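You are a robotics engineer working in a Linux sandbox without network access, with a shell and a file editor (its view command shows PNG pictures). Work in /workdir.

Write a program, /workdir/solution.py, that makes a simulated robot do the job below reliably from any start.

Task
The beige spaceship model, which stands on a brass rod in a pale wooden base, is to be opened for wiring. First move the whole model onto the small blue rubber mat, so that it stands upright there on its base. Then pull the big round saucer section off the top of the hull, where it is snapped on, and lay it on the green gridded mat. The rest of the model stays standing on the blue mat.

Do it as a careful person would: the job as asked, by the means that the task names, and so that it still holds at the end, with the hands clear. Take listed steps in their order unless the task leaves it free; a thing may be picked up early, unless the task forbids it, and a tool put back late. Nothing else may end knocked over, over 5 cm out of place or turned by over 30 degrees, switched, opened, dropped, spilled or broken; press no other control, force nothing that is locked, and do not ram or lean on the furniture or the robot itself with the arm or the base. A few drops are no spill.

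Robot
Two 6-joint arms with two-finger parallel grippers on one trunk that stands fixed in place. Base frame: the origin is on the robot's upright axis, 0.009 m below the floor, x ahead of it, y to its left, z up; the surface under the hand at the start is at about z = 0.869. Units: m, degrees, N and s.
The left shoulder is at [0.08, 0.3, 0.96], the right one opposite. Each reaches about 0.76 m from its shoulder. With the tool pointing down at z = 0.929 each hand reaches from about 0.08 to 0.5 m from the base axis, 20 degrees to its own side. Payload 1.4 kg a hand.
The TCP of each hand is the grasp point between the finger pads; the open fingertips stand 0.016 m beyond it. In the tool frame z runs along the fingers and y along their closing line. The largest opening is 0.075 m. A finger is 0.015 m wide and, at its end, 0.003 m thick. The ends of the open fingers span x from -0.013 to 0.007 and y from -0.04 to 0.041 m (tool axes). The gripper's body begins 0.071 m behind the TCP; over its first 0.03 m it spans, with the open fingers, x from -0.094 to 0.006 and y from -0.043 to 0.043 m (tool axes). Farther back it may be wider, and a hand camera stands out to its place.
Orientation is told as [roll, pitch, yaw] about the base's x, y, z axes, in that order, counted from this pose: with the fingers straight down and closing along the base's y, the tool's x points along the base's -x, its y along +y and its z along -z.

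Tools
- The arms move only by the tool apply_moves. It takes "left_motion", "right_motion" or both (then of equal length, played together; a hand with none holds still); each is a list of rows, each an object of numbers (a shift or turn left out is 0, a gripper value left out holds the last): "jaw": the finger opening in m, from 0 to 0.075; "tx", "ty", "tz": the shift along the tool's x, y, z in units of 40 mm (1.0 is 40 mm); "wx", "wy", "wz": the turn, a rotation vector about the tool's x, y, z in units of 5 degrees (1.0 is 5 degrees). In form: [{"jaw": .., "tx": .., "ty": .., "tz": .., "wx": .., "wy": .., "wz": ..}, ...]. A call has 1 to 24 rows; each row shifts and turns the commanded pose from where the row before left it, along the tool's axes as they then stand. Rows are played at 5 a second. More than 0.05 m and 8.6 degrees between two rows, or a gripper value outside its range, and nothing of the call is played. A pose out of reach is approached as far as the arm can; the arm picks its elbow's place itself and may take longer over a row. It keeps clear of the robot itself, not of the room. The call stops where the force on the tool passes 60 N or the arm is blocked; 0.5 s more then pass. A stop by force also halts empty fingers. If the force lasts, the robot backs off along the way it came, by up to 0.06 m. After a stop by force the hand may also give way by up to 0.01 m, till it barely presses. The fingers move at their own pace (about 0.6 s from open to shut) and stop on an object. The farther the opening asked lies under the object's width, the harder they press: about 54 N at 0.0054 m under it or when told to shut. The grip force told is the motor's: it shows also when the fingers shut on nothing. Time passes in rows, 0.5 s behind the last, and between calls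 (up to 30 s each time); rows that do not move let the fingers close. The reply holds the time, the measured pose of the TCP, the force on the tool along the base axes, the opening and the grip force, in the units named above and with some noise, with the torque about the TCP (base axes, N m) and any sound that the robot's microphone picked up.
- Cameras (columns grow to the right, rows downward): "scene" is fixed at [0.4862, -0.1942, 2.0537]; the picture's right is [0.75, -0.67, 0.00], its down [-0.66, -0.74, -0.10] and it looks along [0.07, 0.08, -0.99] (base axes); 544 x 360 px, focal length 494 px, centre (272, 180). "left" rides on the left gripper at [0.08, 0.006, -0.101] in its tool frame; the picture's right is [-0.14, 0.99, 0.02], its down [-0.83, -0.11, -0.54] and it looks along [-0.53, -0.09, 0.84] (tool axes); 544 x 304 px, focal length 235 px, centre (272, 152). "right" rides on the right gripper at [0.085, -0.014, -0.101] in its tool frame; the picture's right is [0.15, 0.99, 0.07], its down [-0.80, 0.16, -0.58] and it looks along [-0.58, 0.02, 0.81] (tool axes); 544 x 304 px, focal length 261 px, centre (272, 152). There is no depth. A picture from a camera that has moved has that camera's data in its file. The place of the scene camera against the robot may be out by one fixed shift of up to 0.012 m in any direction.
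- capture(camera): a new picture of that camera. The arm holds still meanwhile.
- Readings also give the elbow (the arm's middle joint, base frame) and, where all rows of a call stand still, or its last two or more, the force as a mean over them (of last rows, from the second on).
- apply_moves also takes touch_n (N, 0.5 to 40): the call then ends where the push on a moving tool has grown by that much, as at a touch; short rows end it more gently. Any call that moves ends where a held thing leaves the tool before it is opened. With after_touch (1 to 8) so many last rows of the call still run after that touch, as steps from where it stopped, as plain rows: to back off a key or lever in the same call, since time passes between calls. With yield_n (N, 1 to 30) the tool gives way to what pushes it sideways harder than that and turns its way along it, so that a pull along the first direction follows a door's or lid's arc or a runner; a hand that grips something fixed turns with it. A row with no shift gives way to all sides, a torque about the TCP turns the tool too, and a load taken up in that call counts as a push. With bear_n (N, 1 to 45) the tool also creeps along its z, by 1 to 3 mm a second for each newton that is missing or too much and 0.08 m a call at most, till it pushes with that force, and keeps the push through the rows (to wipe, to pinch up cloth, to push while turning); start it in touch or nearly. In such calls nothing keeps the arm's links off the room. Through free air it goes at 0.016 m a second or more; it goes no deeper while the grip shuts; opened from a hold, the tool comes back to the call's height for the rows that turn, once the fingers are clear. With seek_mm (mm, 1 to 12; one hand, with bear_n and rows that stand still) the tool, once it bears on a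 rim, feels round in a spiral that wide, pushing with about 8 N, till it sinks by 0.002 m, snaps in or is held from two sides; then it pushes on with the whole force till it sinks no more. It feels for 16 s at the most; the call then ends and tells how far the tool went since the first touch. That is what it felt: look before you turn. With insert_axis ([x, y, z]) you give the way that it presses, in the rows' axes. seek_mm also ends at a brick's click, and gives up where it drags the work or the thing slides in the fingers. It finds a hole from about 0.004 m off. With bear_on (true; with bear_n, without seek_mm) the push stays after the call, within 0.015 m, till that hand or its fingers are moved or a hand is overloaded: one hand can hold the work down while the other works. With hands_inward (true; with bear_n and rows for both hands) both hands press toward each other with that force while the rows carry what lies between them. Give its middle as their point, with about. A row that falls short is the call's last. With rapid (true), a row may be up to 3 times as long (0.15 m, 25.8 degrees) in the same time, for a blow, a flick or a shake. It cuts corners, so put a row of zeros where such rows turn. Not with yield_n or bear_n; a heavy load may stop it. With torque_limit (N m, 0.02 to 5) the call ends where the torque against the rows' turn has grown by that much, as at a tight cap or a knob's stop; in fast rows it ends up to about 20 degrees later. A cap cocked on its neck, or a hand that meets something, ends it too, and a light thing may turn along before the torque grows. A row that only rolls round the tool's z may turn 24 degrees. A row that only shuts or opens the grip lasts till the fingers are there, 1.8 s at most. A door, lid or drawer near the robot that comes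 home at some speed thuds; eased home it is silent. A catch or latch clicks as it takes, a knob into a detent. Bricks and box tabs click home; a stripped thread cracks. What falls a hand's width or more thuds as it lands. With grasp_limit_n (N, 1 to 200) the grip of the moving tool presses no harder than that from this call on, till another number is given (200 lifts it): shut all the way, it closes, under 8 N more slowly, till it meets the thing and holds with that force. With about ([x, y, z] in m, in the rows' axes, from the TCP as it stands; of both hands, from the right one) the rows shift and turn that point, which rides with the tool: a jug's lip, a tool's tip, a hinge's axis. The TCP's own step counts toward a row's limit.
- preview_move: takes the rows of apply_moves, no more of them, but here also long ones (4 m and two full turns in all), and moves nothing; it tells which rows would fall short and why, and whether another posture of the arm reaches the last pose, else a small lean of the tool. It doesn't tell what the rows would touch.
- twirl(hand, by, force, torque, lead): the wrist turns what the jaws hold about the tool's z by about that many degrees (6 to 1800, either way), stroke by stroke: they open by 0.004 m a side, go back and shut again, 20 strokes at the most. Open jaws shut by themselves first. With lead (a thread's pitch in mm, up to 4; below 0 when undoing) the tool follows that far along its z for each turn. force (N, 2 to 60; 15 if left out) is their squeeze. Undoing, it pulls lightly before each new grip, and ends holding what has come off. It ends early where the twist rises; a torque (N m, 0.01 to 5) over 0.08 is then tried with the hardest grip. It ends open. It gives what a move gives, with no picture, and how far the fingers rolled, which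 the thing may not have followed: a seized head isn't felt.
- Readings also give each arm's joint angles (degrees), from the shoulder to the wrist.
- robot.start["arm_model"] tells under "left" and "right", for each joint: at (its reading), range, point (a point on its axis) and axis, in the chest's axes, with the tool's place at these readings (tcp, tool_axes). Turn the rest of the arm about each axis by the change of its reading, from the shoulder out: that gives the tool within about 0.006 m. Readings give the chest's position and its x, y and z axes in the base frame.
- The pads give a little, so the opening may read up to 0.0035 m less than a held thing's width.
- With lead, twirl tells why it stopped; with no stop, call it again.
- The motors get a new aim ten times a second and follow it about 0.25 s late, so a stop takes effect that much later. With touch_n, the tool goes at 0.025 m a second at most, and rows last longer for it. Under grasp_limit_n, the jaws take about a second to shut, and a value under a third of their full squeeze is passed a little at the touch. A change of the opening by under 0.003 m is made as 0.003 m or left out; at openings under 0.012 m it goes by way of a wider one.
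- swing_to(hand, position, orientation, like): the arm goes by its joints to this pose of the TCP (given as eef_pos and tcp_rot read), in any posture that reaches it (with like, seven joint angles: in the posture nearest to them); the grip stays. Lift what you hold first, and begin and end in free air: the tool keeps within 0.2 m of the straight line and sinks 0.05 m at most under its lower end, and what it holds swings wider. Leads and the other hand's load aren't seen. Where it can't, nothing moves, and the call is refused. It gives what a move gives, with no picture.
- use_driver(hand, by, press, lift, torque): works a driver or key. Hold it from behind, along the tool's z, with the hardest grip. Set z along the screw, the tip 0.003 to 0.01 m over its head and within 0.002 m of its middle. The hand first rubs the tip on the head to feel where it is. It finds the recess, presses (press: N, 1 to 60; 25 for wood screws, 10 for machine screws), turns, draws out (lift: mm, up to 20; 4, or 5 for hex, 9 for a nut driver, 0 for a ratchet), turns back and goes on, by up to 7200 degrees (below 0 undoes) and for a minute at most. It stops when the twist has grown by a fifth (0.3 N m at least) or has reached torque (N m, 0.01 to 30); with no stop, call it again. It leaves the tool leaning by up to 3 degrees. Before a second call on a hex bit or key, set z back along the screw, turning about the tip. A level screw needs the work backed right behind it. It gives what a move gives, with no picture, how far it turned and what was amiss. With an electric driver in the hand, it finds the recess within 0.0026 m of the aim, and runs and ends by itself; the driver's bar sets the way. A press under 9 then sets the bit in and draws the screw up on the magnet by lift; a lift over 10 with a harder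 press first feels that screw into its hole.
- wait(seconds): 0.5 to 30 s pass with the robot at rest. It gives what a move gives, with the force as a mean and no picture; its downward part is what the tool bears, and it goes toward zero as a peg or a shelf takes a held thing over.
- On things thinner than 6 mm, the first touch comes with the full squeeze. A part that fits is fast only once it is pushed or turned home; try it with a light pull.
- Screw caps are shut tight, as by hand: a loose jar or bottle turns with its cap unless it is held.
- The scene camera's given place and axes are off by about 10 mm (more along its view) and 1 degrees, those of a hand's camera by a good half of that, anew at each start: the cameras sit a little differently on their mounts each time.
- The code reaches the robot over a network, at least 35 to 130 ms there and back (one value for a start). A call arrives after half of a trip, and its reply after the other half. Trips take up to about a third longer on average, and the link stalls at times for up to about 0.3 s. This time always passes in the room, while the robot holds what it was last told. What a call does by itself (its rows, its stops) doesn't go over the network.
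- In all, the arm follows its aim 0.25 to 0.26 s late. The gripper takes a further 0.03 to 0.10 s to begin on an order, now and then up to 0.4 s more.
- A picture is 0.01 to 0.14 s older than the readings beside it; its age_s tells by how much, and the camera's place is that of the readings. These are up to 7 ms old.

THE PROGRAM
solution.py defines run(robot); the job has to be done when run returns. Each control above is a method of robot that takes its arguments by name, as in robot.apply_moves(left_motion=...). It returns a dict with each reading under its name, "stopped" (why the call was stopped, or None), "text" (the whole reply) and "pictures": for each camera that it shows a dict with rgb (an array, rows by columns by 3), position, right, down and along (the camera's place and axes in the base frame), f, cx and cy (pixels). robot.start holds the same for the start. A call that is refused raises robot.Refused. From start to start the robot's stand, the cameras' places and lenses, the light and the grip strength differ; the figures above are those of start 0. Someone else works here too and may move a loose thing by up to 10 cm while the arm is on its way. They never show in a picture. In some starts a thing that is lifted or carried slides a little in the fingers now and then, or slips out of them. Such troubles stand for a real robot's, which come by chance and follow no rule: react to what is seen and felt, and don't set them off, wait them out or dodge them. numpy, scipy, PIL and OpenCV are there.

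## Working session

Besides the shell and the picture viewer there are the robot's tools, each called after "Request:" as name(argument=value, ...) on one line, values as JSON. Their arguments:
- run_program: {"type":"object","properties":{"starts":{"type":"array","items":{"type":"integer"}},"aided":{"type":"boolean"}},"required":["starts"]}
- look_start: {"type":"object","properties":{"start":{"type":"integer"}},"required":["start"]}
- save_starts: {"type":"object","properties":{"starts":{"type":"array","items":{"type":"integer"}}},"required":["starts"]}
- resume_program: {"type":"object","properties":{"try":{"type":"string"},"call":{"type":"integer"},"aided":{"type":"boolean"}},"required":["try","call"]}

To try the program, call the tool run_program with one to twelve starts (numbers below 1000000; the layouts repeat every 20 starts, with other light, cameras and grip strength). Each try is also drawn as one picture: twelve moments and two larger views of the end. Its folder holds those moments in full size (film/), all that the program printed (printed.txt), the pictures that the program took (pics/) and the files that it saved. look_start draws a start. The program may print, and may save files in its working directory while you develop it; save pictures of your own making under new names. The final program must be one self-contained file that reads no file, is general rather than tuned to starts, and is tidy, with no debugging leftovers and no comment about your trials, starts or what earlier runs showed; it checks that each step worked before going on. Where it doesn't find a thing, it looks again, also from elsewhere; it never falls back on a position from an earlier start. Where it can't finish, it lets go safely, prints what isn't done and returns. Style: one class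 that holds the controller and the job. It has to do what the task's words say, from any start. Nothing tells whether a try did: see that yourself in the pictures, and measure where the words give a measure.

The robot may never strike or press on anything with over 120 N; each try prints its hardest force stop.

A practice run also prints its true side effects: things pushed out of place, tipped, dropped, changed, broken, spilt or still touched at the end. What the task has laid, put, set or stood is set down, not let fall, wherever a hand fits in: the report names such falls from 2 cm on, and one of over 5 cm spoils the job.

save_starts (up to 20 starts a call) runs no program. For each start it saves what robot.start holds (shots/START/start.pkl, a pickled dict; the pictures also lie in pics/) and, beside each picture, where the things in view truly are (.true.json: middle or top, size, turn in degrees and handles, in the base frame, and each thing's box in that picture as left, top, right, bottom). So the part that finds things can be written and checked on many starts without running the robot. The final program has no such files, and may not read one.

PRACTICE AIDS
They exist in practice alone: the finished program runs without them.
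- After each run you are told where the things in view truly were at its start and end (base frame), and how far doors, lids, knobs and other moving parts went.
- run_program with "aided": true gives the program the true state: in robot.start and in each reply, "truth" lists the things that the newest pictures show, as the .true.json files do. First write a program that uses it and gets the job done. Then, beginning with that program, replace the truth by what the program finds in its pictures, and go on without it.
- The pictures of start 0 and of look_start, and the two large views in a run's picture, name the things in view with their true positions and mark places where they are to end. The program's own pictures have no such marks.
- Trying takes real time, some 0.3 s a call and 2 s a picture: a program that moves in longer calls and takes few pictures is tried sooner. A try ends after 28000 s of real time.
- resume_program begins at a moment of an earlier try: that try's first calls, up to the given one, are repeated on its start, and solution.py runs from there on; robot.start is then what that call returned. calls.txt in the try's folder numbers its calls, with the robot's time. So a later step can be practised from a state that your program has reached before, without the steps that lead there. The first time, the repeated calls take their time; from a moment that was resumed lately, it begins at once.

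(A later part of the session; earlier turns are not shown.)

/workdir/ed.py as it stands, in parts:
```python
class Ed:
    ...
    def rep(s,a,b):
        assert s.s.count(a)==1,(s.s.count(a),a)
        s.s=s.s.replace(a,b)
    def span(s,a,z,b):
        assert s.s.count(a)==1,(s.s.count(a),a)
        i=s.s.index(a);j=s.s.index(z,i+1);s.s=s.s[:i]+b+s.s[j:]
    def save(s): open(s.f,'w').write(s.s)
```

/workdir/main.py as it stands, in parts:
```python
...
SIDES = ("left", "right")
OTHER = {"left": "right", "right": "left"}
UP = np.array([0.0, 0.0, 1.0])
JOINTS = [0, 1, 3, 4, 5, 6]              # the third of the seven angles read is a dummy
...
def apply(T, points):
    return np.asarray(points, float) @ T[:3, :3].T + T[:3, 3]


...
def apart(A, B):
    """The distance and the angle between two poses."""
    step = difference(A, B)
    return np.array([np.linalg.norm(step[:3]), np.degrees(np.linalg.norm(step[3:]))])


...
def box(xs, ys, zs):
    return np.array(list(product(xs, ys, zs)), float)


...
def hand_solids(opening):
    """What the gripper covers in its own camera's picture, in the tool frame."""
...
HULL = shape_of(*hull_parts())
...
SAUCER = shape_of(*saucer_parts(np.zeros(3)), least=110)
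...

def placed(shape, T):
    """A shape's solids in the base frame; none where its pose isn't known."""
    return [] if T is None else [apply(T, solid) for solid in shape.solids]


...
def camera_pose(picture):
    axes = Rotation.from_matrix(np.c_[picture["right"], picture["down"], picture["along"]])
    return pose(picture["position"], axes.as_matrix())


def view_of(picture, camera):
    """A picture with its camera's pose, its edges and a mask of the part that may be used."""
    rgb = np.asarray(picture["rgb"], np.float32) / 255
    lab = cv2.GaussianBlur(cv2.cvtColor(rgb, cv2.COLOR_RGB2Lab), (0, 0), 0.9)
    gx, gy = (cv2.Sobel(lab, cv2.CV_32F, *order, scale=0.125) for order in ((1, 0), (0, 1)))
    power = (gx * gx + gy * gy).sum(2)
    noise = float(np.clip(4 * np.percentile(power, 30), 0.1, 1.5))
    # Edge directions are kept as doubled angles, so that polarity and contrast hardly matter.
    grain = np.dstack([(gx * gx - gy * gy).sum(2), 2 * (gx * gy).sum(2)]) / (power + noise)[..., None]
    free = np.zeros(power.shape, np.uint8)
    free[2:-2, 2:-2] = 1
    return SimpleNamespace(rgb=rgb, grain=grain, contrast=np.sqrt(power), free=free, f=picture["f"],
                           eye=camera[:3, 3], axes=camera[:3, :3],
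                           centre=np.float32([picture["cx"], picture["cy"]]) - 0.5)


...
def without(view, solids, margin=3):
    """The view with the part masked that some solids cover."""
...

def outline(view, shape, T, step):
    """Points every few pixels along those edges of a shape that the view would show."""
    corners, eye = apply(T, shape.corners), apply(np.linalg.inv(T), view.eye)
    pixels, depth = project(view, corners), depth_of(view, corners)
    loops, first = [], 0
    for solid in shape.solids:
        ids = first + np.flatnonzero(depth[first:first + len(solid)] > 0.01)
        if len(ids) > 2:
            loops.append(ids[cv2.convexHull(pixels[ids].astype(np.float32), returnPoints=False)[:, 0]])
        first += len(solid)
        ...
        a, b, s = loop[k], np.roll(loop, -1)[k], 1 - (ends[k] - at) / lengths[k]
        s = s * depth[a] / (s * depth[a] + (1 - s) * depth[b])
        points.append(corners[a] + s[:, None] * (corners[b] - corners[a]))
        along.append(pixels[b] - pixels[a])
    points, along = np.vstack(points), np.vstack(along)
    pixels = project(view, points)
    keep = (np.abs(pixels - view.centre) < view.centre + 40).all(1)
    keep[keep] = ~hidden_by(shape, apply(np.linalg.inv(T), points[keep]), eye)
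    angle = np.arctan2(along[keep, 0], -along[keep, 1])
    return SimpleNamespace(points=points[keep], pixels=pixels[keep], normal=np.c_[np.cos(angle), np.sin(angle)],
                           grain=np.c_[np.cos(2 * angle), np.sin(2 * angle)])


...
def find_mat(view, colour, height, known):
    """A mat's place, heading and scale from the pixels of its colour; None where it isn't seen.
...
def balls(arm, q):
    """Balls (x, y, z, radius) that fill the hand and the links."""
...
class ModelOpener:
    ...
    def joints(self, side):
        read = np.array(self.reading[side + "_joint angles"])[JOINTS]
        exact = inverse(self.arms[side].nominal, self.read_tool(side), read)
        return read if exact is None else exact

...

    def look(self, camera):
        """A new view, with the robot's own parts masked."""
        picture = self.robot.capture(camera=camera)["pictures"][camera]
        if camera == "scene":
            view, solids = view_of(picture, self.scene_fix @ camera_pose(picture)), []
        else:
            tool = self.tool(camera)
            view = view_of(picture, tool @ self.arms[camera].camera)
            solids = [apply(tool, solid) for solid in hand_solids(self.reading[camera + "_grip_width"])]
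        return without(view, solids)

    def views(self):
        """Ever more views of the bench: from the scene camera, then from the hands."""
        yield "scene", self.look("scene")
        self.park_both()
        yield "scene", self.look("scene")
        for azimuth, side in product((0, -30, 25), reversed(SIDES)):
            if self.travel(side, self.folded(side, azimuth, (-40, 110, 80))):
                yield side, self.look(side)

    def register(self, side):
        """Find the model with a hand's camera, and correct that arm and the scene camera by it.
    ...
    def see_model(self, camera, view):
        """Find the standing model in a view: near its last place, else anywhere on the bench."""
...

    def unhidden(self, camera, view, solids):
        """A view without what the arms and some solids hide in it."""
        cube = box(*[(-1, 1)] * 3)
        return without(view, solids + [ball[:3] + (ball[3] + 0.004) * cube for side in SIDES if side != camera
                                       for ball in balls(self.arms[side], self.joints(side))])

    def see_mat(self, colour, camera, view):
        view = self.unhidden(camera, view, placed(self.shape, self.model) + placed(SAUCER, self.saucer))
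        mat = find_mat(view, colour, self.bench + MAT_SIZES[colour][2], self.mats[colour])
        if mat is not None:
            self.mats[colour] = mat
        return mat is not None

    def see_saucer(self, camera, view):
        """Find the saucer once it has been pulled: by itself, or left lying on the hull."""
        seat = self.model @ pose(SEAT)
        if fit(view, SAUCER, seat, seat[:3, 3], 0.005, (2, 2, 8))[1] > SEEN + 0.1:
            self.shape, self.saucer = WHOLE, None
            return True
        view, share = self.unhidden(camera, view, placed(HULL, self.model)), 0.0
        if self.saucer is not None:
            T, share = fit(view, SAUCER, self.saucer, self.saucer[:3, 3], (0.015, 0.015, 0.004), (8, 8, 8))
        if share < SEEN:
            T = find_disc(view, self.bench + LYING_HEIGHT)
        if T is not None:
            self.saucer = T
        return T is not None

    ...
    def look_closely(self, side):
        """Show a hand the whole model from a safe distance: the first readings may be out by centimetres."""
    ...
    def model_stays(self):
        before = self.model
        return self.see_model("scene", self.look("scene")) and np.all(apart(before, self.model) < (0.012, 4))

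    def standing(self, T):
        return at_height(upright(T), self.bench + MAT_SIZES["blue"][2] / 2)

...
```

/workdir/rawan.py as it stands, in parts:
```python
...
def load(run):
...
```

```bash
cd /workdir && sed -n 900,1400p main.py; cat dbg.py
```

```text
    def survey(self, needed):
        """Look for the model, the mats and a loose saucer; for those needed, also from elsewhere."""
        wanted = {"model": self.see_model}
        if self.shape is HULL:
            wanted["saucer"] = self.see_saucer
        wanted["blue mat"] = lambda *seen: self.see_mat("blue", *seen)
        wanted["green mat"] = lambda *seen: self.see_mat("green", *seen)
        for camera, view in self.views():
            wanted = {name: see for name, see in wanted.items() if not see(camera, view) and name in needed}
            if not wanted:
                return
        raise RuntimeError("no camera shows the " + " or the ".join(wanted))

    def look_closely(self, side):
        """Show a hand the whole model from a safe distance: the first readings may be out by centimetres."""
        arm = self.arms[side]
        for aside in (0, 20, -20):
            rod = apply(self.model, rod_at(ROD_HEIGHT))
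            outward = rod - arm.points[0]
            distance = max(0.22, np.linalg.norm(outward) - 0.6)
            if (self.travel(side, inverse(arm, grasp_at(rod, heading(outward) + aside, -distance, 18)))
                    and self.see_model("scene", self.look("scene")) and self.register(side) is not None):
                return
            self.survey(["model"])
        raise RuntimeError(f"the {side} camera does not show the model")

    def model_stays(self):
        before = self.model
        return self.see_model("scene", self.look("scene")) and np.all(apart(before, self.model) < (0.012, 4))

    def standing(self, T):
        return at_height(upright(T), self.bench + MAT_SIZES["blue"][2] / 2)

    def track(self, side, hold):
        """Find the held model, which may have slid in the fingers. Gives the tool's pose in its frame."""
        view, tool = self.look("scene"), self.tool(side)
        guess, sunk = tool @ np.linalg.inv(hold), self.standing(self.aimed(side) @ np.linalg.inv(hold))
        seen, share = likeliest(view, self.shape, [
            fit(view, self.shape, T, tool[:3, 3], (0.005, 0.005, 0.01), swing)[0]
            for T, swing in ((guess, (1.5, 1.5, 4)), (sunk, (3, 3, 7)))])
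        slid = np.any(apart(guess, seen) > (0.012, 3))
        self.model = between(guess, seen, 0 if share < SEEN else 1 if slid else 0.5)
        self.see_mat("blue", "scene", view)
        return np.linalg.inv(self.model) @ tool

    def off_mat(self, colour, point):
        """How far a point is from a mat's middle, along the mat and across it."""
        return np.abs(apply(np.linalg.inv(mat_pose(self.mats[colour], 0)), point)[:2])

    def model_placed(self):
        within = 0.013 if self.shape is WHOLE else 0.021
        return (self.model is not None and self.mats["blue"] is not None
                and np.linalg.norm(self.off_mat("blue", apply(self.model, MIDDLE))) < within)

    def saucer_placed(self):
        return (self.saucer is not None and apart(self.saucer, upright(self.saucer))[1] < 20
                and np.all(self.off_mat("green", self.saucer[:3, 3]) < (0.07, 0.045)))

    # ------------------------------------------------------------ planning

    def nearest_first(self, T):
        return sorted(SIDES, key=lambda side: np.linalg.norm(T[:3, 3] - self.arms[side].points[0]))

    def posture(self, side, poses, obstacles, others=None):
        """The posture for the first of some tool poses, if all are easy and clear of things; else None."""
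        arm, q = self.arms[side], None
        for tool in [*poses, poses[0]]:
            q = inverse(arm, tool, q)
            if not easy(arm, q) or clearance(balls(arm, q), obstacles) < 0.006:
                return None
            if clearance(balls(arm, q), [], others) < 0.025:
                return None
        return q

    def plan_lay(self, side, place, model, others=None, middle=(0, 0, RIM_GRIP)):
        """The tool's pose that lays the saucer at a place on the bench, or None.

        middle is the saucer's, in the tool frame. It is aimed a little beyond the place,
        since the saucer follows the finger that is drawn from under it.
        """
        place = np.r_[place[:2], self.bench]
        outward = heading(place - self.arms[side].points[1])
        for offset in sorted(range(-90, 91, 5), key=abs):
            down = grasp_at(place, outward + offset, 0.008, 22, RIM_ROLL[side]) @ pose(np.negative(middle))
            down = at_height(down, self.bench + 0.057)
            poses = [down, backed(down, RIM_CLEAR - middle[2] + 0.02), raised(down, 0.1)]
            if self.posture(side, poses, obstacle(HULL, model), others) is not None:
                return down
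        return None

    def plan_pull(self, model, bend=0):
        """The hand that pulls, with its elbow bent that much at least, and the grasps; or None."""
        hull, whole = obstacle(HULL, model), obstacle(WHOLE, model)[1:]
        pulls = []
        for side in ("right", "left"):
            down = self.plan_lay(side, self.mats["green"], model)
            for azimuth in () if down is None else (80, 90, 70, 100, 110, 125):
                rim = grasp_at(SEAT, azimuth, -RIM_GRIP, roll=RIM_ROLL[side])
                q = self.posture(side, way_in(model @ rim) + way_up(model @ rim), hull)
                if q is not None and q[2] > bend:
                    pulls.append((side, rim, down, balls(self.arms[side], q)))
        for angle, (side, rim, down, others) in product(ROD_ANGLES, pulls):
            rod = grasp_at(rod_at(ROD_HEIGHT), angle, 0.012)
            if self.posture(OTHER[side], way_in(model @ rod), whole, others) is not None:
                return side, rim, rod, down
        return None

    def goal(self, azimuth):
        """The model's pose on the blue mat."""
        top = np.r_[self.mats["blue"][:2], self.bench + MAT_SIZES["blue"][2]]
        return pose(top) @ turn("z", azimuth) @ pose(-MIDDLE)

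    def plan_carry(self):
        """The hand, its grasp on the rod and the model's heading on the mat.

        The base is turned toward the mat's length as far as leaves the saucer within easy reach.
        """
        now = heading(self.model[:, 0])

        def cost(change):
            return max(abs(wrap(now + change + BASE_TURN - self.mats["blue"][2], 180)), 30) + 0.3 * abs(change)

        def holding(side, rod, model):
            return self.posture(side, way_in(model @ rod), obstacle(self.shape, model)[1:])

        rated = []
        for angle, beyond, side in product(ROD_ANGLES, (0.014, 0.006), SIDES):
            rod = grasp_at(rod_at(ROD_HEIGHT), angle, beyond)
            q = holding(side, rod, self.model)
            if q is not None:
                rated.append((abs(angle - ROD_ANGLES[0]) + 3 * max(0, 42 - q[2]) - 1800 * beyond, side, rod))
        grasps = [(side, rod) for _, side, rod in sorted(rated, key=lambda item: item[0])]
        changes = sorted(range(-90, 91, 10), key=cost)
        for bend, change in [*product([50], changes[:4]), *product([40, 0], changes)]:
            goal = self.goal(now + change)
            grasp = next((grasp for grasp in grasps if holding(*grasp, goal) is not None), None)
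            if grasp and (self.shape is HULL or self.plan_pull(goal, bend)):
                return *grasp, now + change
        raise RuntimeError("no hand can carry the model to the blue mat")

    # ------------------------------------------------------------ the steps

    def approach(self, side, grasp, opening):
        """Bring the fingers round a place on the model, led by the hand's own camera."""
        target = self.model @ grasp
        if not self.travel(side, inverse(self.arms[side], backed(target, STANDOFF))):
            return False
        for distance in (STANDOFF, 0.05, 0, 0, 0, None):
            relative = self.register(side) if self.held or self.model_stays() else None
            if relative is None:
                break
            target, miss = self.model @ grasp, np.abs(apply(np.linalg.inv(relative), grasp[:3, 3]))
            if np.all(miss < np.array([0.006, 0.0025, 0.005]) * (2 if distance is None else 1)):
                return True
            if distance == STANDOFF:
                self.set_jaw(side, opening)
            if distance is None or not self.move(side, backed(target, distance), 0.012):
                break
            self.settle(side, 0.004 if distance else 0.002)
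        self.move(side, backed(target, STANDOFF), 0.015)
        self.set_jaw(side, OPEN)
        return False

    def take(self, side, grasp, what):
        """Grasp the rod or the saucer's rim, and check by the opening that it is held."""
        if not self.approach(side, grasp, AJAR if what == "rod" else OPEN):
            return False
        self.held[side] = what
        self.set_jaw(side, 0.0, ROD_GRIP if what == "rod" else SAUCER_GRIP)
        if self.gripping(side):
            return True
        self.let_go(side, grasp)
        return False

    def let_go(self, side, grasp):
        """Take the strain off a hand, open it and draw it back the way it came to its grasp."""
        if self.arms[side].load:
            self.bear(side, 0.0)
        start = self.model @ grasp if self.gripping(side) else self.aimed(side)
        self.set_jaw(side, AJAR if self.held.pop(side) == "rod" else OPEN, SAUCER_GRIP)
        self.move(side, start, 0.008)
        self.settle(side, 0.005)
        self.move(side, backed(start, STANDOFF), 0.015)
        self.set_jaw(side, OPEN)

    def lift(self, side):
        """Take over the model's weight, whatever it is, till it leaves the bench."""
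        height = self.tool(side)[2, 3]
        for load in np.arange(5.0, 17.0):
            if not self.bear(side, load) or not self.gripping(side):
                return False
            if self.tool(side)[2, 3] > height + 0.01:
                return (self.move(side, raised(self.aimed(side), CARRY_HEIGHT - 0.006), 0.006, load - 1.5)
                        and self.settle(side, 0.005))
        return False

    def carry(self, side, azimuth):
        """Carry the model low over the bench, leg by leg, watching it and the mat. Gives the last hold."""
        first = hold = np.linalg.inv(self.model) @ self.tool(side)
        going = self.lift(side)
        if going:
            self.arms[side].bias[1] -= 1.0  # the shoulder's friction turns round as the arm draws in
        for _ in range(20):
            hold = self.track(side, hold)
            if not (going and self.gripping(side) and np.all(apart(first, hold) < (0.024, 12))):
                break
            now, goal = upright(self.aimed(side) @ np.linalg.inv(hold)), self.goal(azimuth)
            left = apart(at_height(now, goal[2, 3]), goal)
            if np.all(left < (0.004, 3)):
                self.model = goal
                self.move(side, goal @ hold, 0.004)
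                self.settle(side, 0.006)
                break
            leg = at_height(between(now, goal, 1 / np.ceil(max(left / (0.05, 15)))), self.bench + CARRY_HEIGHT)
            going = self.move(side, leg @ hold, 0.012) and self.settle(side, 0.005)
        return hold

    def set_down(self, side, hold):
        """Let the bench take the model's weight, and right the model where it has come to lean."""
        for _ in range(3):
            if self.gripping(side):
                self.move(side, self.standing(self.model) @ hold, 0.004, 0.0)
                hold = self.track(side, hold)
            if apart(self.model, upright(self.model))[1] < 3:
                break
        self.model = self.standing(self.model)

    def move_model(self):
        side, rod, azimuth = self.plan_carry()
        self.park(OTHER[side], [between(self.model, self.goal(azimuth), share) for share in (0.5, 1)])
        if self.take(side, rod, "rod"):
            self.set_down(side, self.carry(side, azimuth))
            self.let_go(side, rod)

    def tug(self, side, peak):
        """Pull upward with that force for a moment, while the other hand presses down."""
        rising = np.arange(peak, self.arms[side].load, -1.0)[::-1]
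        forces = np.r_[rising, peak, np.arange(peak, STEADY_PULL, -1.5), min(peak, STEADY_PULL)]
        rows = {}
        for hand, loads in ((side, forces), (OTHER[side], -np.minimum(forces + 2, MOST_PRESS))):
            arm = self.arms[hand]
            rows[hand] = [row for load in loads for row in advance(arm, arm.aim, arm.bias, load)]
        count = max(map(len, rows.values()))
        return self.play({hand: own + [{"tx": 0.0}] * (count - len(own)) for hand, own in rows.items()})

    def pull(self, side):
        """Tug ever harder till the saucer comes off. True where it is then in the hand."""
        holder, start = OTHER[side], self.aimed(side)
        height, post = self.tool(side)[2, 3], self.tool(holder)
        for peak in np.arange(4.0, MOST_PULL, 1.5):
            played = self.tug(side, peak)
            drift = np.abs(difference(post, self.tool(holder))[:3])
            firm = self.gripping(side) and self.gripping(holder) and np.all(drift < (0.015, 0.015, 0.035))
            if re.search("heard:.*pop", self.reading["text"]) or (firm and self.tool(side)[2, 3] > height + 0.04):
                self.shape = HULL
            if self.shape is HULL or not (played and firm):
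                break
        off = self.shape is HULL and self.gripping(side)
        if off:
            sprung = self.tool(side)[2, 3] > height + 0.06
            for target in way_up(start)[int(sprung):]:
                self.insist(side, target, 0.02, SAUCER_WEIGHT)
                self.settle(side, 0.012)
        elif self.gripping(side):
            self.bear(side, 0.0)
        else:
            self.resume(side)
        self.bear(holder, 0.0)
        return off

    def bring(self, side, down):
        """Take the held saucer across, high above the bench, and then down to just over its place."""
        start = self.aimed(side)
        swing = turn("z", heading(down[:, 2]) - heading(start[:, 2])) @ pose(axes=start[:3, :3])
        high = at_height(pose(down[:3, 3]) @ swing, min(start[2, 3], down[2, 3] + 0.33))
        for target in (high, raised(down, 0.06)):
            self.insist(side, target, 0.018)

    def lay(self, side, hold, down):
        """Centre the held saucer over the green mat and lower it till the mat bears it."""
        other = self.arms[OTHER[side]]
        self.bring(side, down)
        for _ in range(3):
            self.settle(side, 0.005)
            if not self.gripping(side):
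                break
            view, tool = self.look("scene"), self.tool(side)
            guess = tool @ np.linalg.inv(hold)
            seen, share = fit(without(view, placed(HULL, self.model)), SAUCER, guess, tool[:3, 3], 0.009, (5, 5, 10))
            self.saucer = seen if share > SEEN else guess
            hold = np.linalg.inv(self.saucer) @ tool
            self.see_mat("green", "scene", view)
            fresh = self.plan_lay(side, self.mats["green"], self.model,
                                  balls(other, other.aim), np.linalg.inv(hold)[:3, 3])
            if fresh is None or apart(down, fresh)[0] < 0.012:
                break
            down = fresh
            self.insist(side, raised(down, 0.06), 0.012)
        if not self.insist(side, down, 0.006, 0.0):  # never opened in the air: it goes down where it is
            self.insist(side, at_height(self.aimed(side), down[2, 3]), 0.006, 0.0)
        self.saucer = pose(np.r_[(self.tool(side) @ np.linalg.inv(hold))[:2, 3], self.bench + LYING_HEIGHT])

    def leave_saucer(self, side):
        """Open the fingers and draw them off the lying saucer, to the side if need be; only then rise."""
        self.held.pop(side)
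        for opening in (0.04, 0.055, OPEN):
            self.set_jaw(side, opening, SAUCER_GRIP)
        arm, start = self.arms[side], self.aimed(side)
        for swing in (0, 10, -10, 20, -20, 30, -30):
            end = turn("z", swing) @ start
            end[:2, 3] = self.saucer[:2, 3]
            if inverse(arm, backed(end, RIM_CLEAR), arm.aim) is not None:
                self.move(side, backed(end, RIM_CLEAR), 0.012)
                self.see_saucer("scene", self.look("scene"))
                if self.saucer is None or np.linalg.norm((self.tool(side) - self.saucer)[:2, 3]) > RIM_CLEAR - 0.024:
                    break
        self.move(side, raised(self.aimed(side), 0.08))

    def open_model(self):
        plan = self.plan_pull(self.model)
        if plan is None:
            self.move_model()
            return
        side, rim, rod, down = plan
        if not self.travel(side, inverse(self.arms[side], backed(self.model @ rim, STANDOFF))):
            self.park(side)
        if not self.take(OTHER[side], rod, "rod"):
            return
        if self.take(side, rim, "saucer"):
            hold = np.linalg.inv(self.model @ pose(SEAT)) @ self.tool(side)
            if self.pull(side):
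                self.lay(side, hold, down)
                self.leave_saucer(side)
            else:
                self.let_go(side, rim)
        self.let_go(OTHER[side], rod)
        self.park_both()

    def fetch_saucer(self):
        """Slide a finger under the rim of a saucer that lies elsewhere, and lay it on the green mat."""
        for side in self.nearest_first(self.saucer):
            here, down = (self.plan_lay(side, place, self.model) for place in (self.saucer[:3, 3], self.mats["green"]))
            if here is None or down is None:
                continue
            rim = at_height(backed(here, 0.012), self.bench + 0.048)
            if not self.travel(side, inverse(self.arms[side], raised(backed(rim, 0.075), 0.08))):
                continue
            if all(self.move(side, backed(rim, distance), 0.008) and self.settle(side) for distance in (0.075, 0)):
                self.set_jaw(side, 0.0, SAUCER_GRIP)
            self.held[side] = "saucer"
            if self.insist(side, raised(rim, 0.08), 0.008, SAUCER_WEIGHT):
                self.lay(side, grasp_at(np.zeros(3), 0, -RIM_GRIP - 0.01, roll=RIM_ROLL[side]), down)
            self.leave_saucer(side)
            self.park(side)
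            return
        raise RuntimeError("no hand can take up the saucer where it lies")

    def get_ready(self):
        for side in SIDES:
            self.move(side, raised(self.aimed(side), 0.08), 0.04)
            self.park(side)
            self.calibrate(side)

    def next_step(self):
        """Look how things stand. Gives the first step that is still to do, or None."""
        self.survey(["model", "saucer", "blue mat", "green mat"])
        if not self.model_placed():
            return self.move_model
        if self.shape is WHOLE:
            return self.open_model
        return None if self.saucer_placed() else self.fetch_saucer

    def work(self):
        self.get_ready()
        self.survey(["model"])
        near, far = self.nearest_first(self.model)
        self.look_closely(far)
        self.park(far)
        self.look_closely(near)
        tries = {self.move_model: 6, self.open_model: 5, self.fetch_saucer: 3}
        while tries.get(step := self.next_step()):
            tries[step] -= 1
            step()

    def run(self):
        try:
            self.work()
        except (RuntimeError, self.robot.Refused) as trouble:
            print("Stopped:", trouble)
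        self.park_both()
        undone = [what for what, done in (("the model is not seen standing on the blue mat", self.model_placed()),
                                          ("the saucer is still on the hull", self.shape is HULL),
                                          ("the saucer is not seen lying on the green mat", self.saucer_placed()))
                  if not done]
        print("Not done: " + "; ".join(undone) if undone else "Done.")


def run(robot):
    ModelOpener(robot).run()


# ================= development logging =================
np.set_printoptions(precision=3, suppress=True, linewidth=220)
_S = SimpleNamespace(depth=0, me=None, truth=None, n=0, pic=0)
def _f(v):
    if isinstance(v, np.ndarray) and v.shape == (4, 4):
        e = Rotation.from_matrix(v[:3, :3]).as_euler("xyz", degrees=True)
        if abs(v[2, 2]) > 0.8: return f"T{v[:3,3]}{e.round(1)}"
        return f"H{v[:3,3]}az{heading(v[:,2]):.0f} dip{-np.degrees(np.arcsin(v[2,2])):.1f}"
    if isinstance(v, SimpleNamespace): return "ns"
    if isinstance(v, (tuple, list)): return "(" + ",".join(map(_f, v[:6])) + ")"
    if isinstance(v, (float, np.floating)): return f"{v:.3f}"
    if isinstance(v, np.ndarray) and v.ndim > 1: return f"arr{v.shape}"
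    if isinstance(v, np.ndarray) and v.shape == (6,): return str(v.round())
    return str(v)
def _p(*a):
    with open("log.txt", "a") as f: print(f"[{_S.n:3d}]" + " " * _S.depth, *a, file=f)
def _wrap(name, quiet=False):
    orig = getattr(ModelOpener, name)
    def w(self, *a, **k):
        _S.me = self
        if not quiet: _p(name, *map(_f, a))
        _S.depth += 1
        try: r = orig(self, *a, **k)
        finally: _S.depth -= 1
        extra = ""
        if name in ("see_model", "register", "track"): extra = f"{_f(self.model)} bench {self.bench:.4f} {_err(self.model)}"
        if name == "register": A = self.arms[a[0]]; extra += f" dq{(A.nominal.at - A.at).round(1)} sh{((A.points - A.nominal.points)[0] * 1000).round()}"
        if name == "see_mat": extra = _f(self.mats[a[0]])
        if name == "see_saucer": extra = _f(self.saucer)
        if name in ("tug", "move", "bear", "settle", "set_jaw", "travel"):
            s = a[0]; d = difference(self.aimed(s), self.tool(s))
            extra = f"err{(d[:3]*1000).round()}{np.degrees(d[3:]).round(1)} F{np.array(self.reading[s+'_ft_force'])} w{self.reading[s+'_grip_width']} g{self.reading[s+'_grasp_force']}"
        _p(name if quiet else "=" + name, *(map(_f, a) if quiet else ()), "->", _f(r), extra)
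        return r
    setattr(ModelOpener, name, w)
def _err(T):
    o = (_S.truth or {}).get("spaceship model")
    if o is None or T is None: return ""
    return f"vs true {((apply(T, (-.055, -.006, .1725)) - o['centre']) * 1000).round()} yaw {o.get('yaw')} tilt {o.get('tilt')} foot {o.get('foot_top_z')}"
for _n in "park calibrate survey look_closely approach take let_go lift carry move_model pull lay open_model leave_saucer set_down fetch_saucer".split():
    if hasattr(ModelOpener, _n): _wrap(_n)
for _n in "tug move bear settle set_jaw travel see_model see_mat see_saucer register plan_carry track resume".split(): _wrap(_n, True)
_fit0, _search0 = fit, search
def _draw(view, shape, T):
    im = cv2.resize((view.rgb[..., ::-1] * 255).astype(np.uint8), None, fx=2, fy=2, interpolation=cv2.INTER_CUBIC)
    e = outline(view, shape, T, 3)
    if len(e.points):
        for p, b in zip(e.pixels, match(view, e, 1)[1]):
            cv2.circle(im, tuple(((p + 0.5) * 2).astype(int).tolist()), 1, (0, 255, 0) if b > 0.5 else (0, 0, 255), -1)
    _S.pic += 1
    cv2.imwrite(f"fit_{_S.n:03d}_{_S.pic:02d}.jpg", im)
def fit(view, shape, guess, *a):
    T, s = _fit0(view, shape, guess, *a)
    if not getattr(_S, "mute", False):
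        d = difference(pose(a[0]), T @ np.linalg.inv(guess) @ pose(a[0]))
        _p("fit", _f(T), f"share {s:.2f} moved{(d[:3]*1000).round()}{np.degrees(d[3:]).round(1)}", _err(T) if (shape is WHOLE or shape is HULL) and len(view.rgb) == 360 else "")
        _draw(view, shape, T)
    return T, s
def search(view, shape, *a):
    _S.mute = True
    T, s = _search0(view, shape, *a)
    _S.mute = False
    _p("search", _f(T), f"share {s:.2f}")
    if T is not None: _draw(view, shape, T)
    return T, s
class _Robot:
    def __init__(self, robot): self.r = robot; self.start = robot.start; self.Refused = robot.Refused
    def __getattr__(self, name):
        def call(**k):
            r = getattr(self.r, name)(**k); _S.n += 1
            t = r.get("truth")
            with open("raw.txt", "a") as f: print(f"#### {_S.n} {name}", {a: ([{x: round(y, 3) for x, y in row.items()} for row in b] if isinstance(b, list) and isinstance(b[0], dict) else b) for a, b in k.items()}, "\n" + r["text"][:1500], file=f)
            if t:
                t = t["things"] if isinstance(t, dict) and "things" in t else t
                for o in t:
                    old = (_S.truth or {}).get(o["name"])
                    if old and "centre" in o and "centre" in old and np.linalg.norm(np.subtract(o["centre"], old["centre"])) > 0.008 and not any(w in o["name"] for w in ("tape", "wire", "deflector")):
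                        _p("TRUTH moved", o["name"], old["centre"], o["centre"], "yaw", o.get("yaw"), "tilt", o.get("tilt"), o.get("foot_top_z"))
                _S.truth = {**(_S.truth or {}), **{o["name"]: o for o in t}}
            notes = [l for l in r["text"].split("\n") if any(w in l for w in ("heard", "reach", "left the", "slip"))]
            if r.get("stopped") or notes: _p("!!", r.get("stopped"), notes)
            return r
        return call
def run(robot):
    m = ModelOpener(_Robot(robot)); m.run()
    print("time", m.reading["time"])
import warnings; warnings.simplefilter("ignore")
```

```bash
cd /workdir && python3 -c "
from PIL import Image
d='runs/035_start8707/pics/'
names=['085_scene','090_scene','095_scene','099_scene','103_scene','123_scene','135_scene','139_scene','142_scene']
W=Image.new('RGB',(544*3,360*3))
for i,n in enumerate(names):
    W.paste(Image.open(d+n+'.png').convert('RGB'),((i%3)*544,(i//3)*360))
W.save('/tmp/m.png')
"; cat ed.py; cat mont.py; ls
```

```text
class Ed:
    def __init__(s,f='main.py'): s.f=f;s.s=open(f).read()
    def rep(s,a,b):
        assert s.s.count(a)==1,(s.s.count(a),a)
        s.s=s.s.replace(a,b)
    def span(s,a,z,b):
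        assert s.s.count(a)==1,(s.s.count(a),a)
        i=s.s.index(a);j=s.s.index(z,i+1);s.s=s.s[:i]+b+s.s[j:]
    def save(s): open(s.f,'w').write(s.s)
import sys,glob
from PIL import Image,ImageDraw
ds=sorted(glob.glob(f'runs/{sys.argv[1]}_*'),key=lambda s:int(s.split('start')[1]))
W=Image.new('RGB',(4*453,300*((len(ds)+3)//4)))
for i,d in enumerate(ds):
    im=Image.open(d+'/film.png').convert('RGB').crop((18,600,622,1000)).resize((453,300),Image.LANCZOS)
    ImageDraw.Draw(im).text((4,286),d[9:],fill='white');W.paste(im,(i%4*453,i//4*300))
W.save('/tmp/m.png')
F.json
P.json
ba.py
cal.py
d1.py
d10.py
d2.py
d3.py
d4.py
d5.py
d6.py
d7.py
d8.py
d9.py
dbg.py
dv.py
e1.py
ed.py
exp.py
fing.py
fm.py
geo.py
kin.py
la.py
lag.py
lookopt.py
main.py
main_v1.py
main_v2.py
main_v3.py
marg.py
mkt.py
mont.py
o1.txt
o2.txt
off.py
offd.py
offm.py
offm.txt
offp.py
offv.py
pics
pp.sh
rawan.py
runs
sag.py
shots
sm.py
solution.py
start0
t1.py
t2.py
t3.py
v
vis.py
```

View /tmp/m.png

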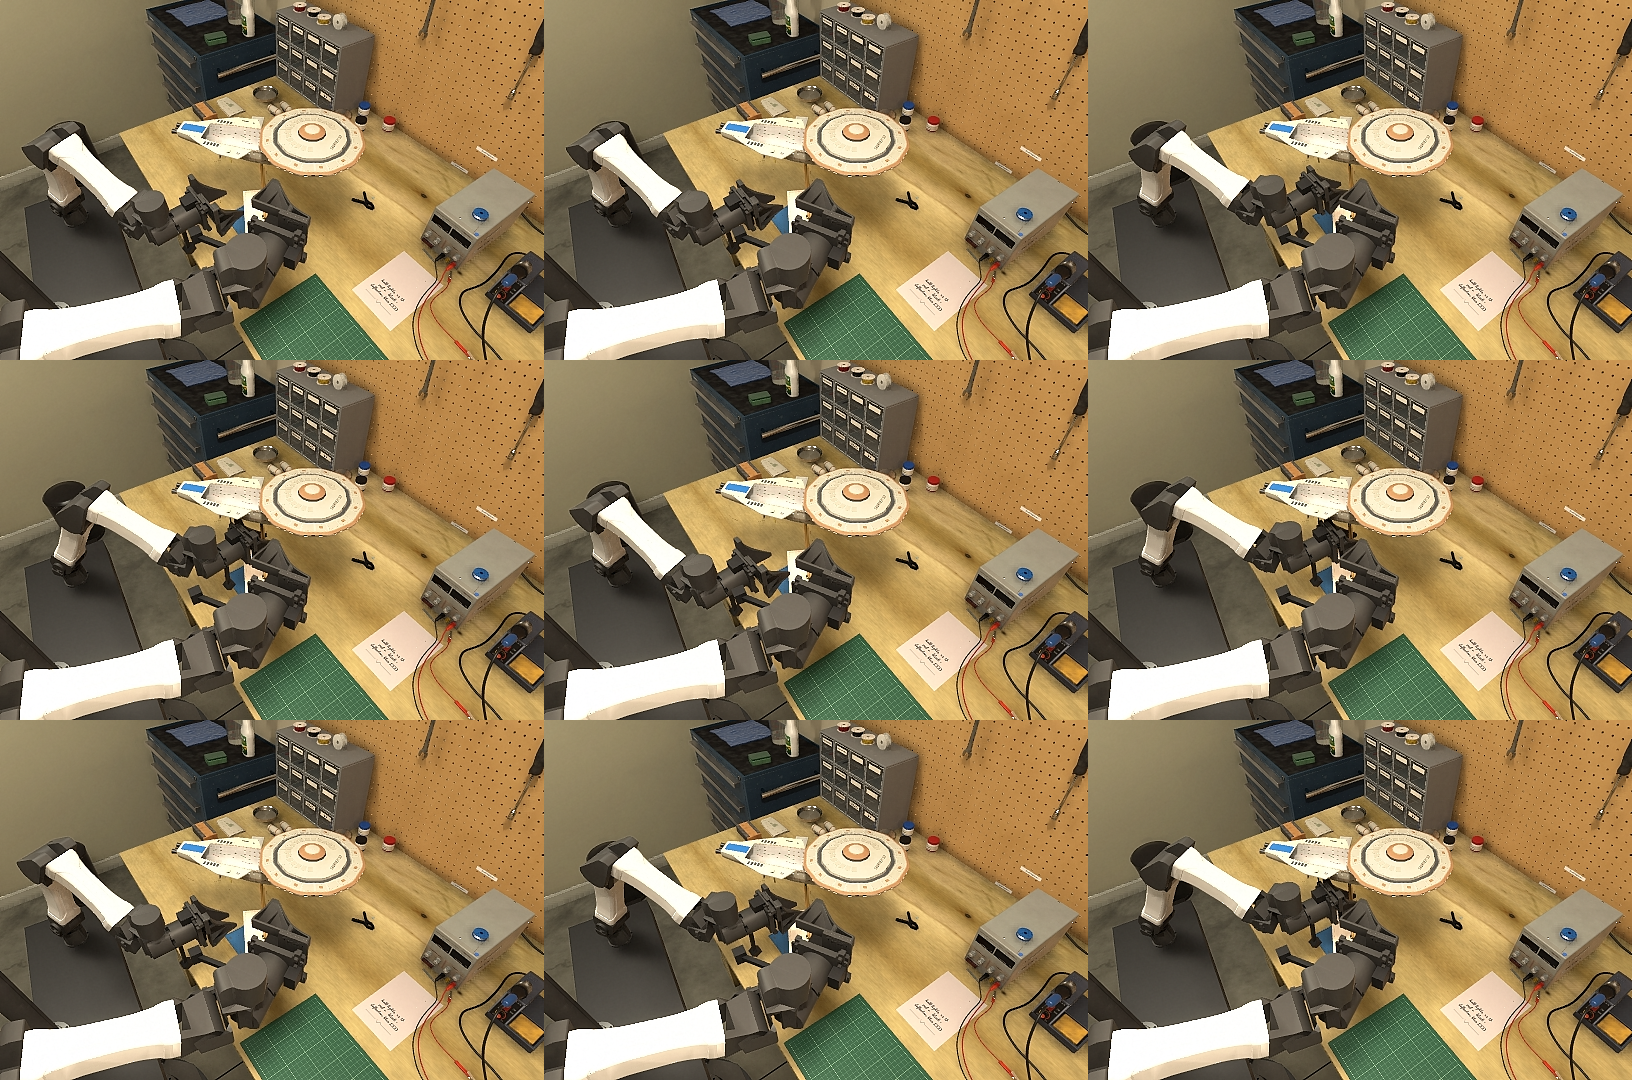

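```bash
cd /workdir && python3 -c "
import glob,json,numpy as np
seen={}
for f in glob.glob('shots/*/pics/000_scene.json')+glob.glob('runs/*/pics/000_scene.json'):
    s=f.split('/')[1]; s=s.split('start')[-1]
    try: s=int(s)
    except: continue
    j=json.load(open(f)); seen[s]=j
print(list(j.keys()))
for s,j in sorted(seen.items(), key=lambda kv:(kv[0]%20,kv[0])):
    p=j.get('position'); a=j.get('along')
    print(s%20,s,np.round(p,2),round(float(np.degrees(np.arccos(-a[2])))),round(j['f']))
"; cat sm.py; cat marg.py
```

```text
['position', 'right', 'down', 'along', 'f', 'cx', 'cy', 'age_s']
0 0 [ 0.49 -0.19  2.05] 6 494
0 20 [ 0.38 -0.17  2.04] 10 457
0 40 [0.34 0.28 2.  ] 28 461
0 60 [0.31 0.23 2.01] 27 456
0 100 [ 0.26 -0.16  2.01] 19 399
0 120 [0.26 0.08 2.02] 22 396
0 140 [ 0.39 -0.15  2.05] 9 445
0 160 [0.29 0.04 2.03] 19 388
0 1000 [ 0.4  -0.14  2.05] 8 441
1 1 [0.3  0.03 2.03] 18 396
1 21 [ 0.42 -0.06  2.05] 14 494
1 41 [ 0.41 -0.01  2.05] 12 494
1 61 [0.44 0.05 2.06] 7 444
1 101 [0.33 0.21 2.03] 13 434
1 121 [0.45 0.12 2.06] 3 387
1 141 [0.28 0.18 2.01] 17 405
1 161 [ 0.31 -0.04  2.02] 17 340
1 2101 [0.33 0.18 2.03] 13 420
2 2 [ 0.41 -0.03  2.01] 10 458
2 22 [ 0.24 -0.11  1.95] 23 349
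2 42 [0.29 0.05 1.98] 19 380
2 62 [0.22 0.07 1.95] 24 376
2 102 [ 0.44 -0.02  2.02] 8 494
2 122 [ 0.4  -0.02  2.01] 10 454
2 142 [0.31 0.01 1.99] 18 386
2 162 [ 0.49 -0.06  2.02] 8 494
2 3202 [0.4  0.1  2.01] 10 387
3 3 [ 0.42 -0.13  2.  ] 6 326
3 23 [ 0.3  -0.09  1.98] 17 374
3 43 [ 0.51 -0.13  2.01] 1 354
3 63 [ 0.24 -0.03  1.96] 23 367
3 103 [ 0.45 -0.18  2.  ] 6 416
3 123 [ 0.27 -0.03  1.97] 21 370
3 143 [ 0.44 -0.11  2.01] 5 442
3 4303 [ 0.44 -0.15  2.  ] 5 337
4 44 [0.27 0.22 1.99] 20 412
4 104 [ 0.26 -0.02  2.  ] 21 376
4 124 [0.38 0.05 2.04] 11 380
4 5404 [0.5  0.01 2.06] 7 494
5 5 [ 0.39 -0.06  2.04] 15 482
5 25 [0.32 0.03 2.03] 16 394
5 45 [ 0.34 -0.07  2.03] 18 444
5 65 [ 0.34 -0.13  2.02] 22 458
5 105 [ 0.3  -0.03  2.02] 19 412
5 125 [ 0.31 -0.09  2.01] 21 429
5 145 [ 0.27 -0.12  2.  ] 19 335
5 6505 [ 0.39 -0.02  2.05] 14 466
6 6 [ 0.41 -0.1   2.  ] 12 494
6 26 [0.22 0.02 1.96] 22 372
6 46 [0.2  0.01 1.96] 24 365
6 66 [0.47 0.04 2.01] 2 363
6 106 [0.47 0.04 2.01] 1 356
6 126 [0.46 0.   2.02] 7 371
6 146 [ 0.39 -0.05  2.01] 10 457
6 7606 [0.27 0.23 1.95] 22 396
7 7 [ 0.29 -0.13  1.96] 18 378
7 27 [ 0.27 -0.08  1.96] 20 378
7 47 [0.36 0.09 1.98] 20 417
7 67 [ 0.38 -0.13  1.99] 13 392
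7 107 [ 0.38 -0.16  1.98] 12 409
7 127 [ 0.45 -0.2   1.99] 6 418
7 147 [0.36 0.02 1.99] 16 390
7 8707 [ 0.26 -0.57  1.72] 43 357
8 8 [ 0.29 -0.16  2.01] 15 404
8 28 [0.36 0.29 1.99] 28 458
8 48 [ 0.38 -0.11  2.04] 8 416
8 68 [ 0.48 -0.18  2.04] 5 488
8 108 [1.06 0.48 1.72] 54 494
8 128 [ 0.3  -0.11  2.02] 14 402
8 148 [0.32 0.04 2.03] 17 380
8 9808 [ 0.36 -0.12  2.03] 10 415
9 9 [0.31 0.22 1.99] 15 426
9 29 [0.45 0.12 2.03] 6 369
9 49 [0.24 0.03 1.99] 20 383
9 69 [ 0.25 -0.12  1.98] 23 404
9 109 [0.34 0.08 2.02] 10 391
9 129 [0.34 0.11 2.02] 12 375
9 149 [ 0.18 -0.03  1.96] 25 366
9 10909 [0.25 0.11 1.99] 18 395
10 10 [ 0.36 -0.11  1.98] 11 409
10 30 [ 0.44 -0.2   1.97] 10 494
10 50 [0.2  0.06 1.93] 26 358
10 70 [0.23 0.08 1.95] 24 355
10 110 [ 0.35 -0.12  1.98] 12 405
10 130 [0.23 0.11 1.94] 24 360
10 150 [ 0.41 -0.09  1.99] 7 432
11 11 [1.08 0.36 1.76] 48 494
11 31 [ 0.28 -0.05  1.97] 18 371
11 51 [0.25 0.09 1.96] 24 348
11 71 [ 0.32 -0.02  1.99] 15 374
11 111 [ 0.41 -0.12  2.  ] 8 439
11 131 [ 0.47 -0.11  2.02] 5 475
11 151 [ 0.39 -0.18  1.99] 11 465
12 12 [0.26 0.05 2.02] 20 411
12 32 [ 0.47 -0.18  2.08] 3 494
12 52 [0.31 0.16 2.01] 24 452
12 112 [ 0.27 -0.04  2.04] 16 403
12 132 [ 0.46 -0.15  2.08] 4 482
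12 152 [ 0.2  -0.03  2.01] 22 345
13 13 [ 0.27 -0.1   1.98] 20 404
13 33 [ 0.45 -0.04  2.02] 7 494
13 53 [ 0.36 -0.1   2.  ] 15 494
13 73 [ 0.37 -0.08  2.01] 13 494
13 113 [ 0.29 -0.07  1.99] 17 405
13 133 [0.38 0.1  2.01] 10 384
13 153 [ 0.21 -0.13  1.95] 23 361
14 14 [ 0.28 -0.07  2.04] 17 402
14 34 [ 0.35 -0.25  2.05] 14 494
14 54 [0.29 0.1  2.02] 20 430
14 74 [ 0.34 -0.23  2.05] 14 494
14 114 [ 0.31 -0.12  2.05] 13 408
14 134 [ 0.31 -0.12  2.05] 13 412
14 154 [ 0.24 -0.29  2.01] 22 459
15 15 [0.89 0.92 1.87] 56 494
15 35 [ 0.25 -0.17  1.95] 25 492
15 55 [ 0.31 -0.15  1.97] 18 456
15 75 [ 0.51 -0.3   1.96] 13 494
15 115 [0.22 0.09 1.95] 26 323
15 135 [ 0.3  -0.19  1.96] 22 494
15 155 [0.98 0.61 1.58] 64 468
16 16 [ 0.24 -0.05  1.99] 20 374
16 36 [0.32 0.15 2.  ] 18 360
16 56 [0.32 0.14 2.  ] 18 361
16 116 [ 0.44 -0.07  2.04] 5 428
16 136 [ 0.32 -0.08  2.01] 14 397
16 156 [0.26 0.08 1.99] 23 365
17 17 [0.99 0.52 1.71] 53 476
17 37 [0.46 0.59 1.78] 47 407
17 57 [ 0.3  -0.13  1.98] 16 388
17 117 [ 0.4  -0.12  2.01] 9 404
17 137 [0.69 0.6  1.76] 49 434
17 157 [ 0.41 -0.16  2.01] 7 421
18 18 [ 0.37 -0.03  2.  ] 14 374
18 38 [ 0.35 -0.11  1.99] 13 380
18 58 [ 0.37 -0.02  2.  ] 14 371
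18 118 [0.29 0.02 1.98] 21 376
18 138 [ 0.38 -0.09  2.  ] 11 385
18 158 [ 0.35 -0.05  2.  ] 16 382
19 19 [ 0.32 -0.23  1.98] 17 418
19 39 [ 0.53 -0.19  2.03] 5 494
19 59 [ 0.32 -0.09  2.  ] 15 384
19 119 [ 0.23 -0.02  1.97] 23 371
19 139 [ 0.39 -0.15  2.01] 9 415
19 159 [ 0.36 -0.1   2.01] 12 393
import sys,glob,re
for d in sorted(glob.glob(f'runs/{sys.argv[1]}_*'),key=lambda s:int(s.split('start')[1])):
    L=open(d+'/log.txt').read().split('\n')
    c=lambda w:sum(1 for l in L if re.search(w,l))
    print(d[5:],'carries',c(r'\] +carry'),'takes',c(r'\] +take'),'pulls',c(r'\] +pull'),'regs',c('register'),'minshare',min(float(x) for l in L for x in re.findall(r'share (\S+)',l)))
    for i,l in enumerate(L):
        if ('!!' in l and 'None [\'heard: pop\']' not in l) or '-> False' in l or '-> None T' in l or ('TRUTH' in l and 'spaceship' not in l and 'saucer' not in l): print('    ',re.sub(' +',' ',l)[:170])
import glob,re,sys
import numpy as np
out={k:[] for k in('finger','reg','model','track','saucer')}
for d in sum((glob.glob(f'runs/{a}_*') for a in sys.argv[1:]),[]):
    L=open(d+'/log.txt').read().split('\n')
    for a,b in zip(L,L[1:]):
        s=re.search(r'share (\S+)',a)
        if not s: continue
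        k='finger' if '=calibrate' in b else 'reg' if 'register' in b else 'model' if 'see_model' in b else 'saucer' if 'see_saucer' in b else None
        if k: out[k].append((float(s[1]),d[5:].replace('start','')+a[:5]))
for k,v in out.items():
    if v: print(k,len(v),np.median([x for x,_ in v]),sorted(v)[:6])
```

```bash
cd /workdir && cp main.py main_v4.py && cat > /tmp/e.py <<'EOF'
import sys; sys.path.insert(0,'/workdir')
from ed import Ed
e=Ed()
e.rep('''def placed(shape, T):
''','''def screened(screens, points, eye):
    """Which points lie behind one of some balls (x, y, z, radius), as seen from the eye."""
    rays, centres = points - eye, screens[:, :3] - eye
    lengths = np.linalg.norm(rays, axis=1, keepdims=True)
    along = rays / lengths @ centres.T
    return ((along > 0) & (along < lengths) & ((centres ** 2).sum(1) - along ** 2 < screens[:, 3] ** 2)).any(1)


def placed(shape, T):
''')
e.rep('''def view_of(picture, camera):
    """A picture with its camera's pose, its edges and a mask of the part that may be used."""
''','''def view_of(picture, camera, screens=()):
    """A picture with its camera's pose, its edges, a mask of the part to be used and the arms' balls."""
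''')
e.rep('''                           eye=camera[:3, 3], axes=camera[:3, :3],
''','''                           eye=camera[:3, 3], axes=camera[:3, :3], screens=np.reshape(screens, (-1, 4)),
''')
e.rep('''def outline(view, shape, T, step):
''','''def open_bench(view, solids):
    """The view without those parts of the bench that the arms and some solids hide."""
    cube = box(*[(-1, 1)] * 3)
    return without(view, solids + [ball[:3] + (ball[3] + 0.004) * cube for ball in view.screens])


def outline(view, shape, T, step):
''')
e.rep('''    angle = np.arctan2(along[keep, 0], -along[keep, 1])
''','''    keep[keep] = ~screened(view.screens, points[keep], view.eye)
    angle = np.arctan2(along[keep, 0], -along[keep, 1])
''')
e.span('''    def look(self, camera):''','''    def views(self):''','''    def look(self, camera):
        """A new view, which knows what the robot's own parts hide in it."""
        picture = self.robot.capture(camera=camera)["pictures"][camera]
        screens = [balls(self.arms[side], self.joints(side)) for side in SIDES if side != camera]
        if camera == "scene":
            return view_of(picture, self.scene_fix @ camera_pose(picture), screens)
        tool = self.tool(camera)
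        return without(view_of(picture, tool @ self.arms[camera].camera, screens),
                       [apply(tool, solid) for solid in hand_solids(self.reading[camera + "_grip_width"])])

''')
e.span('''    def unhidden(self, camera, view, solids):''','''        mat = find_mat(''','''    def see_mat(self, colour, view):
        view = open_bench(view, placed(self.shape, self.model) + placed(SAUCER, self.saucer))
''')
e.rep('def see_saucer(self, camera, view):','def see_saucer(self, view):')
e.rep('self.unhidden(camera, view, placed(HULL, self.model))','open_bench(view, placed(HULL, self.model))')
e.span('''    def survey(self, needed):''','''    def look_closely(''','''    def see(self, what, camera, view):
        if what == "model":
            return self.see_model(camera, view)
        return self.see_saucer(view) if what == "saucer" else self.see_mat(what.split()[0], view)

    def survey(self, needed):
        """Look for the model, the mats and a loose saucer; for those needed, also from elsewhere."""
        wanted = [what for what in THINGS if what != "saucer" or self.shape is HULL]
        for camera, view in self.views():
            wanted = [what for what in wanted if not self.see(what, camera, view) and what in needed]
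            if not wanted:
                return
        raise RuntimeError("no camera shows the " + " or the ".join(wanted))

''')
e.rep('''self.survey(["model", "saucer", "blue mat", "green mat"])''','self.survey(THINGS)')
e.rep('''UP = np.array(''','''THINGS = ("model", "saucer", "blue mat", "green mat")
UP = np.array(''')
e.rep('''                    and self.see_model("scene", self.look("scene")) and self.register(side) is not None):
''','''                    and not self.model_moved() and self.register(side) is not None):
''')
e.span('''    def model_stays(self):''','''    def standing(''','''    def model_moved(self):
        """Whether the scene camera shows the model in a new place; an arm may also just hide it."""
        before = self.model
        return self.see_model("scene", self.look("scene")) and np.any(apart(before, self.model) > (0.012, 4))

''')
e.rep('self.register(side) if self.held or self.model_stays() else None','self.register(side) if self.held or not self.model_moved() else None')
e.rep('self.see_mat("blue", "scene", view)','self.see_mat("blue", view)')
e.rep('self.see_mat("green", "scene", view)','self.see_mat("green", view)')
e.rep('self.see_saucer("scene", self.look("scene"))','self.see_saucer(self.look("scene"))')
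e.save()
EOF
python3 /tmp/e.py && python3 -m pyflakes main.py; cat main.py dbg.py > solution.py; ls runs | grep -E "start(11|15|17|37|108|137|155)$"
```

```text
016_start11
017_start15
017_start17
018_start37
python3.13: No module named pyflakes
```

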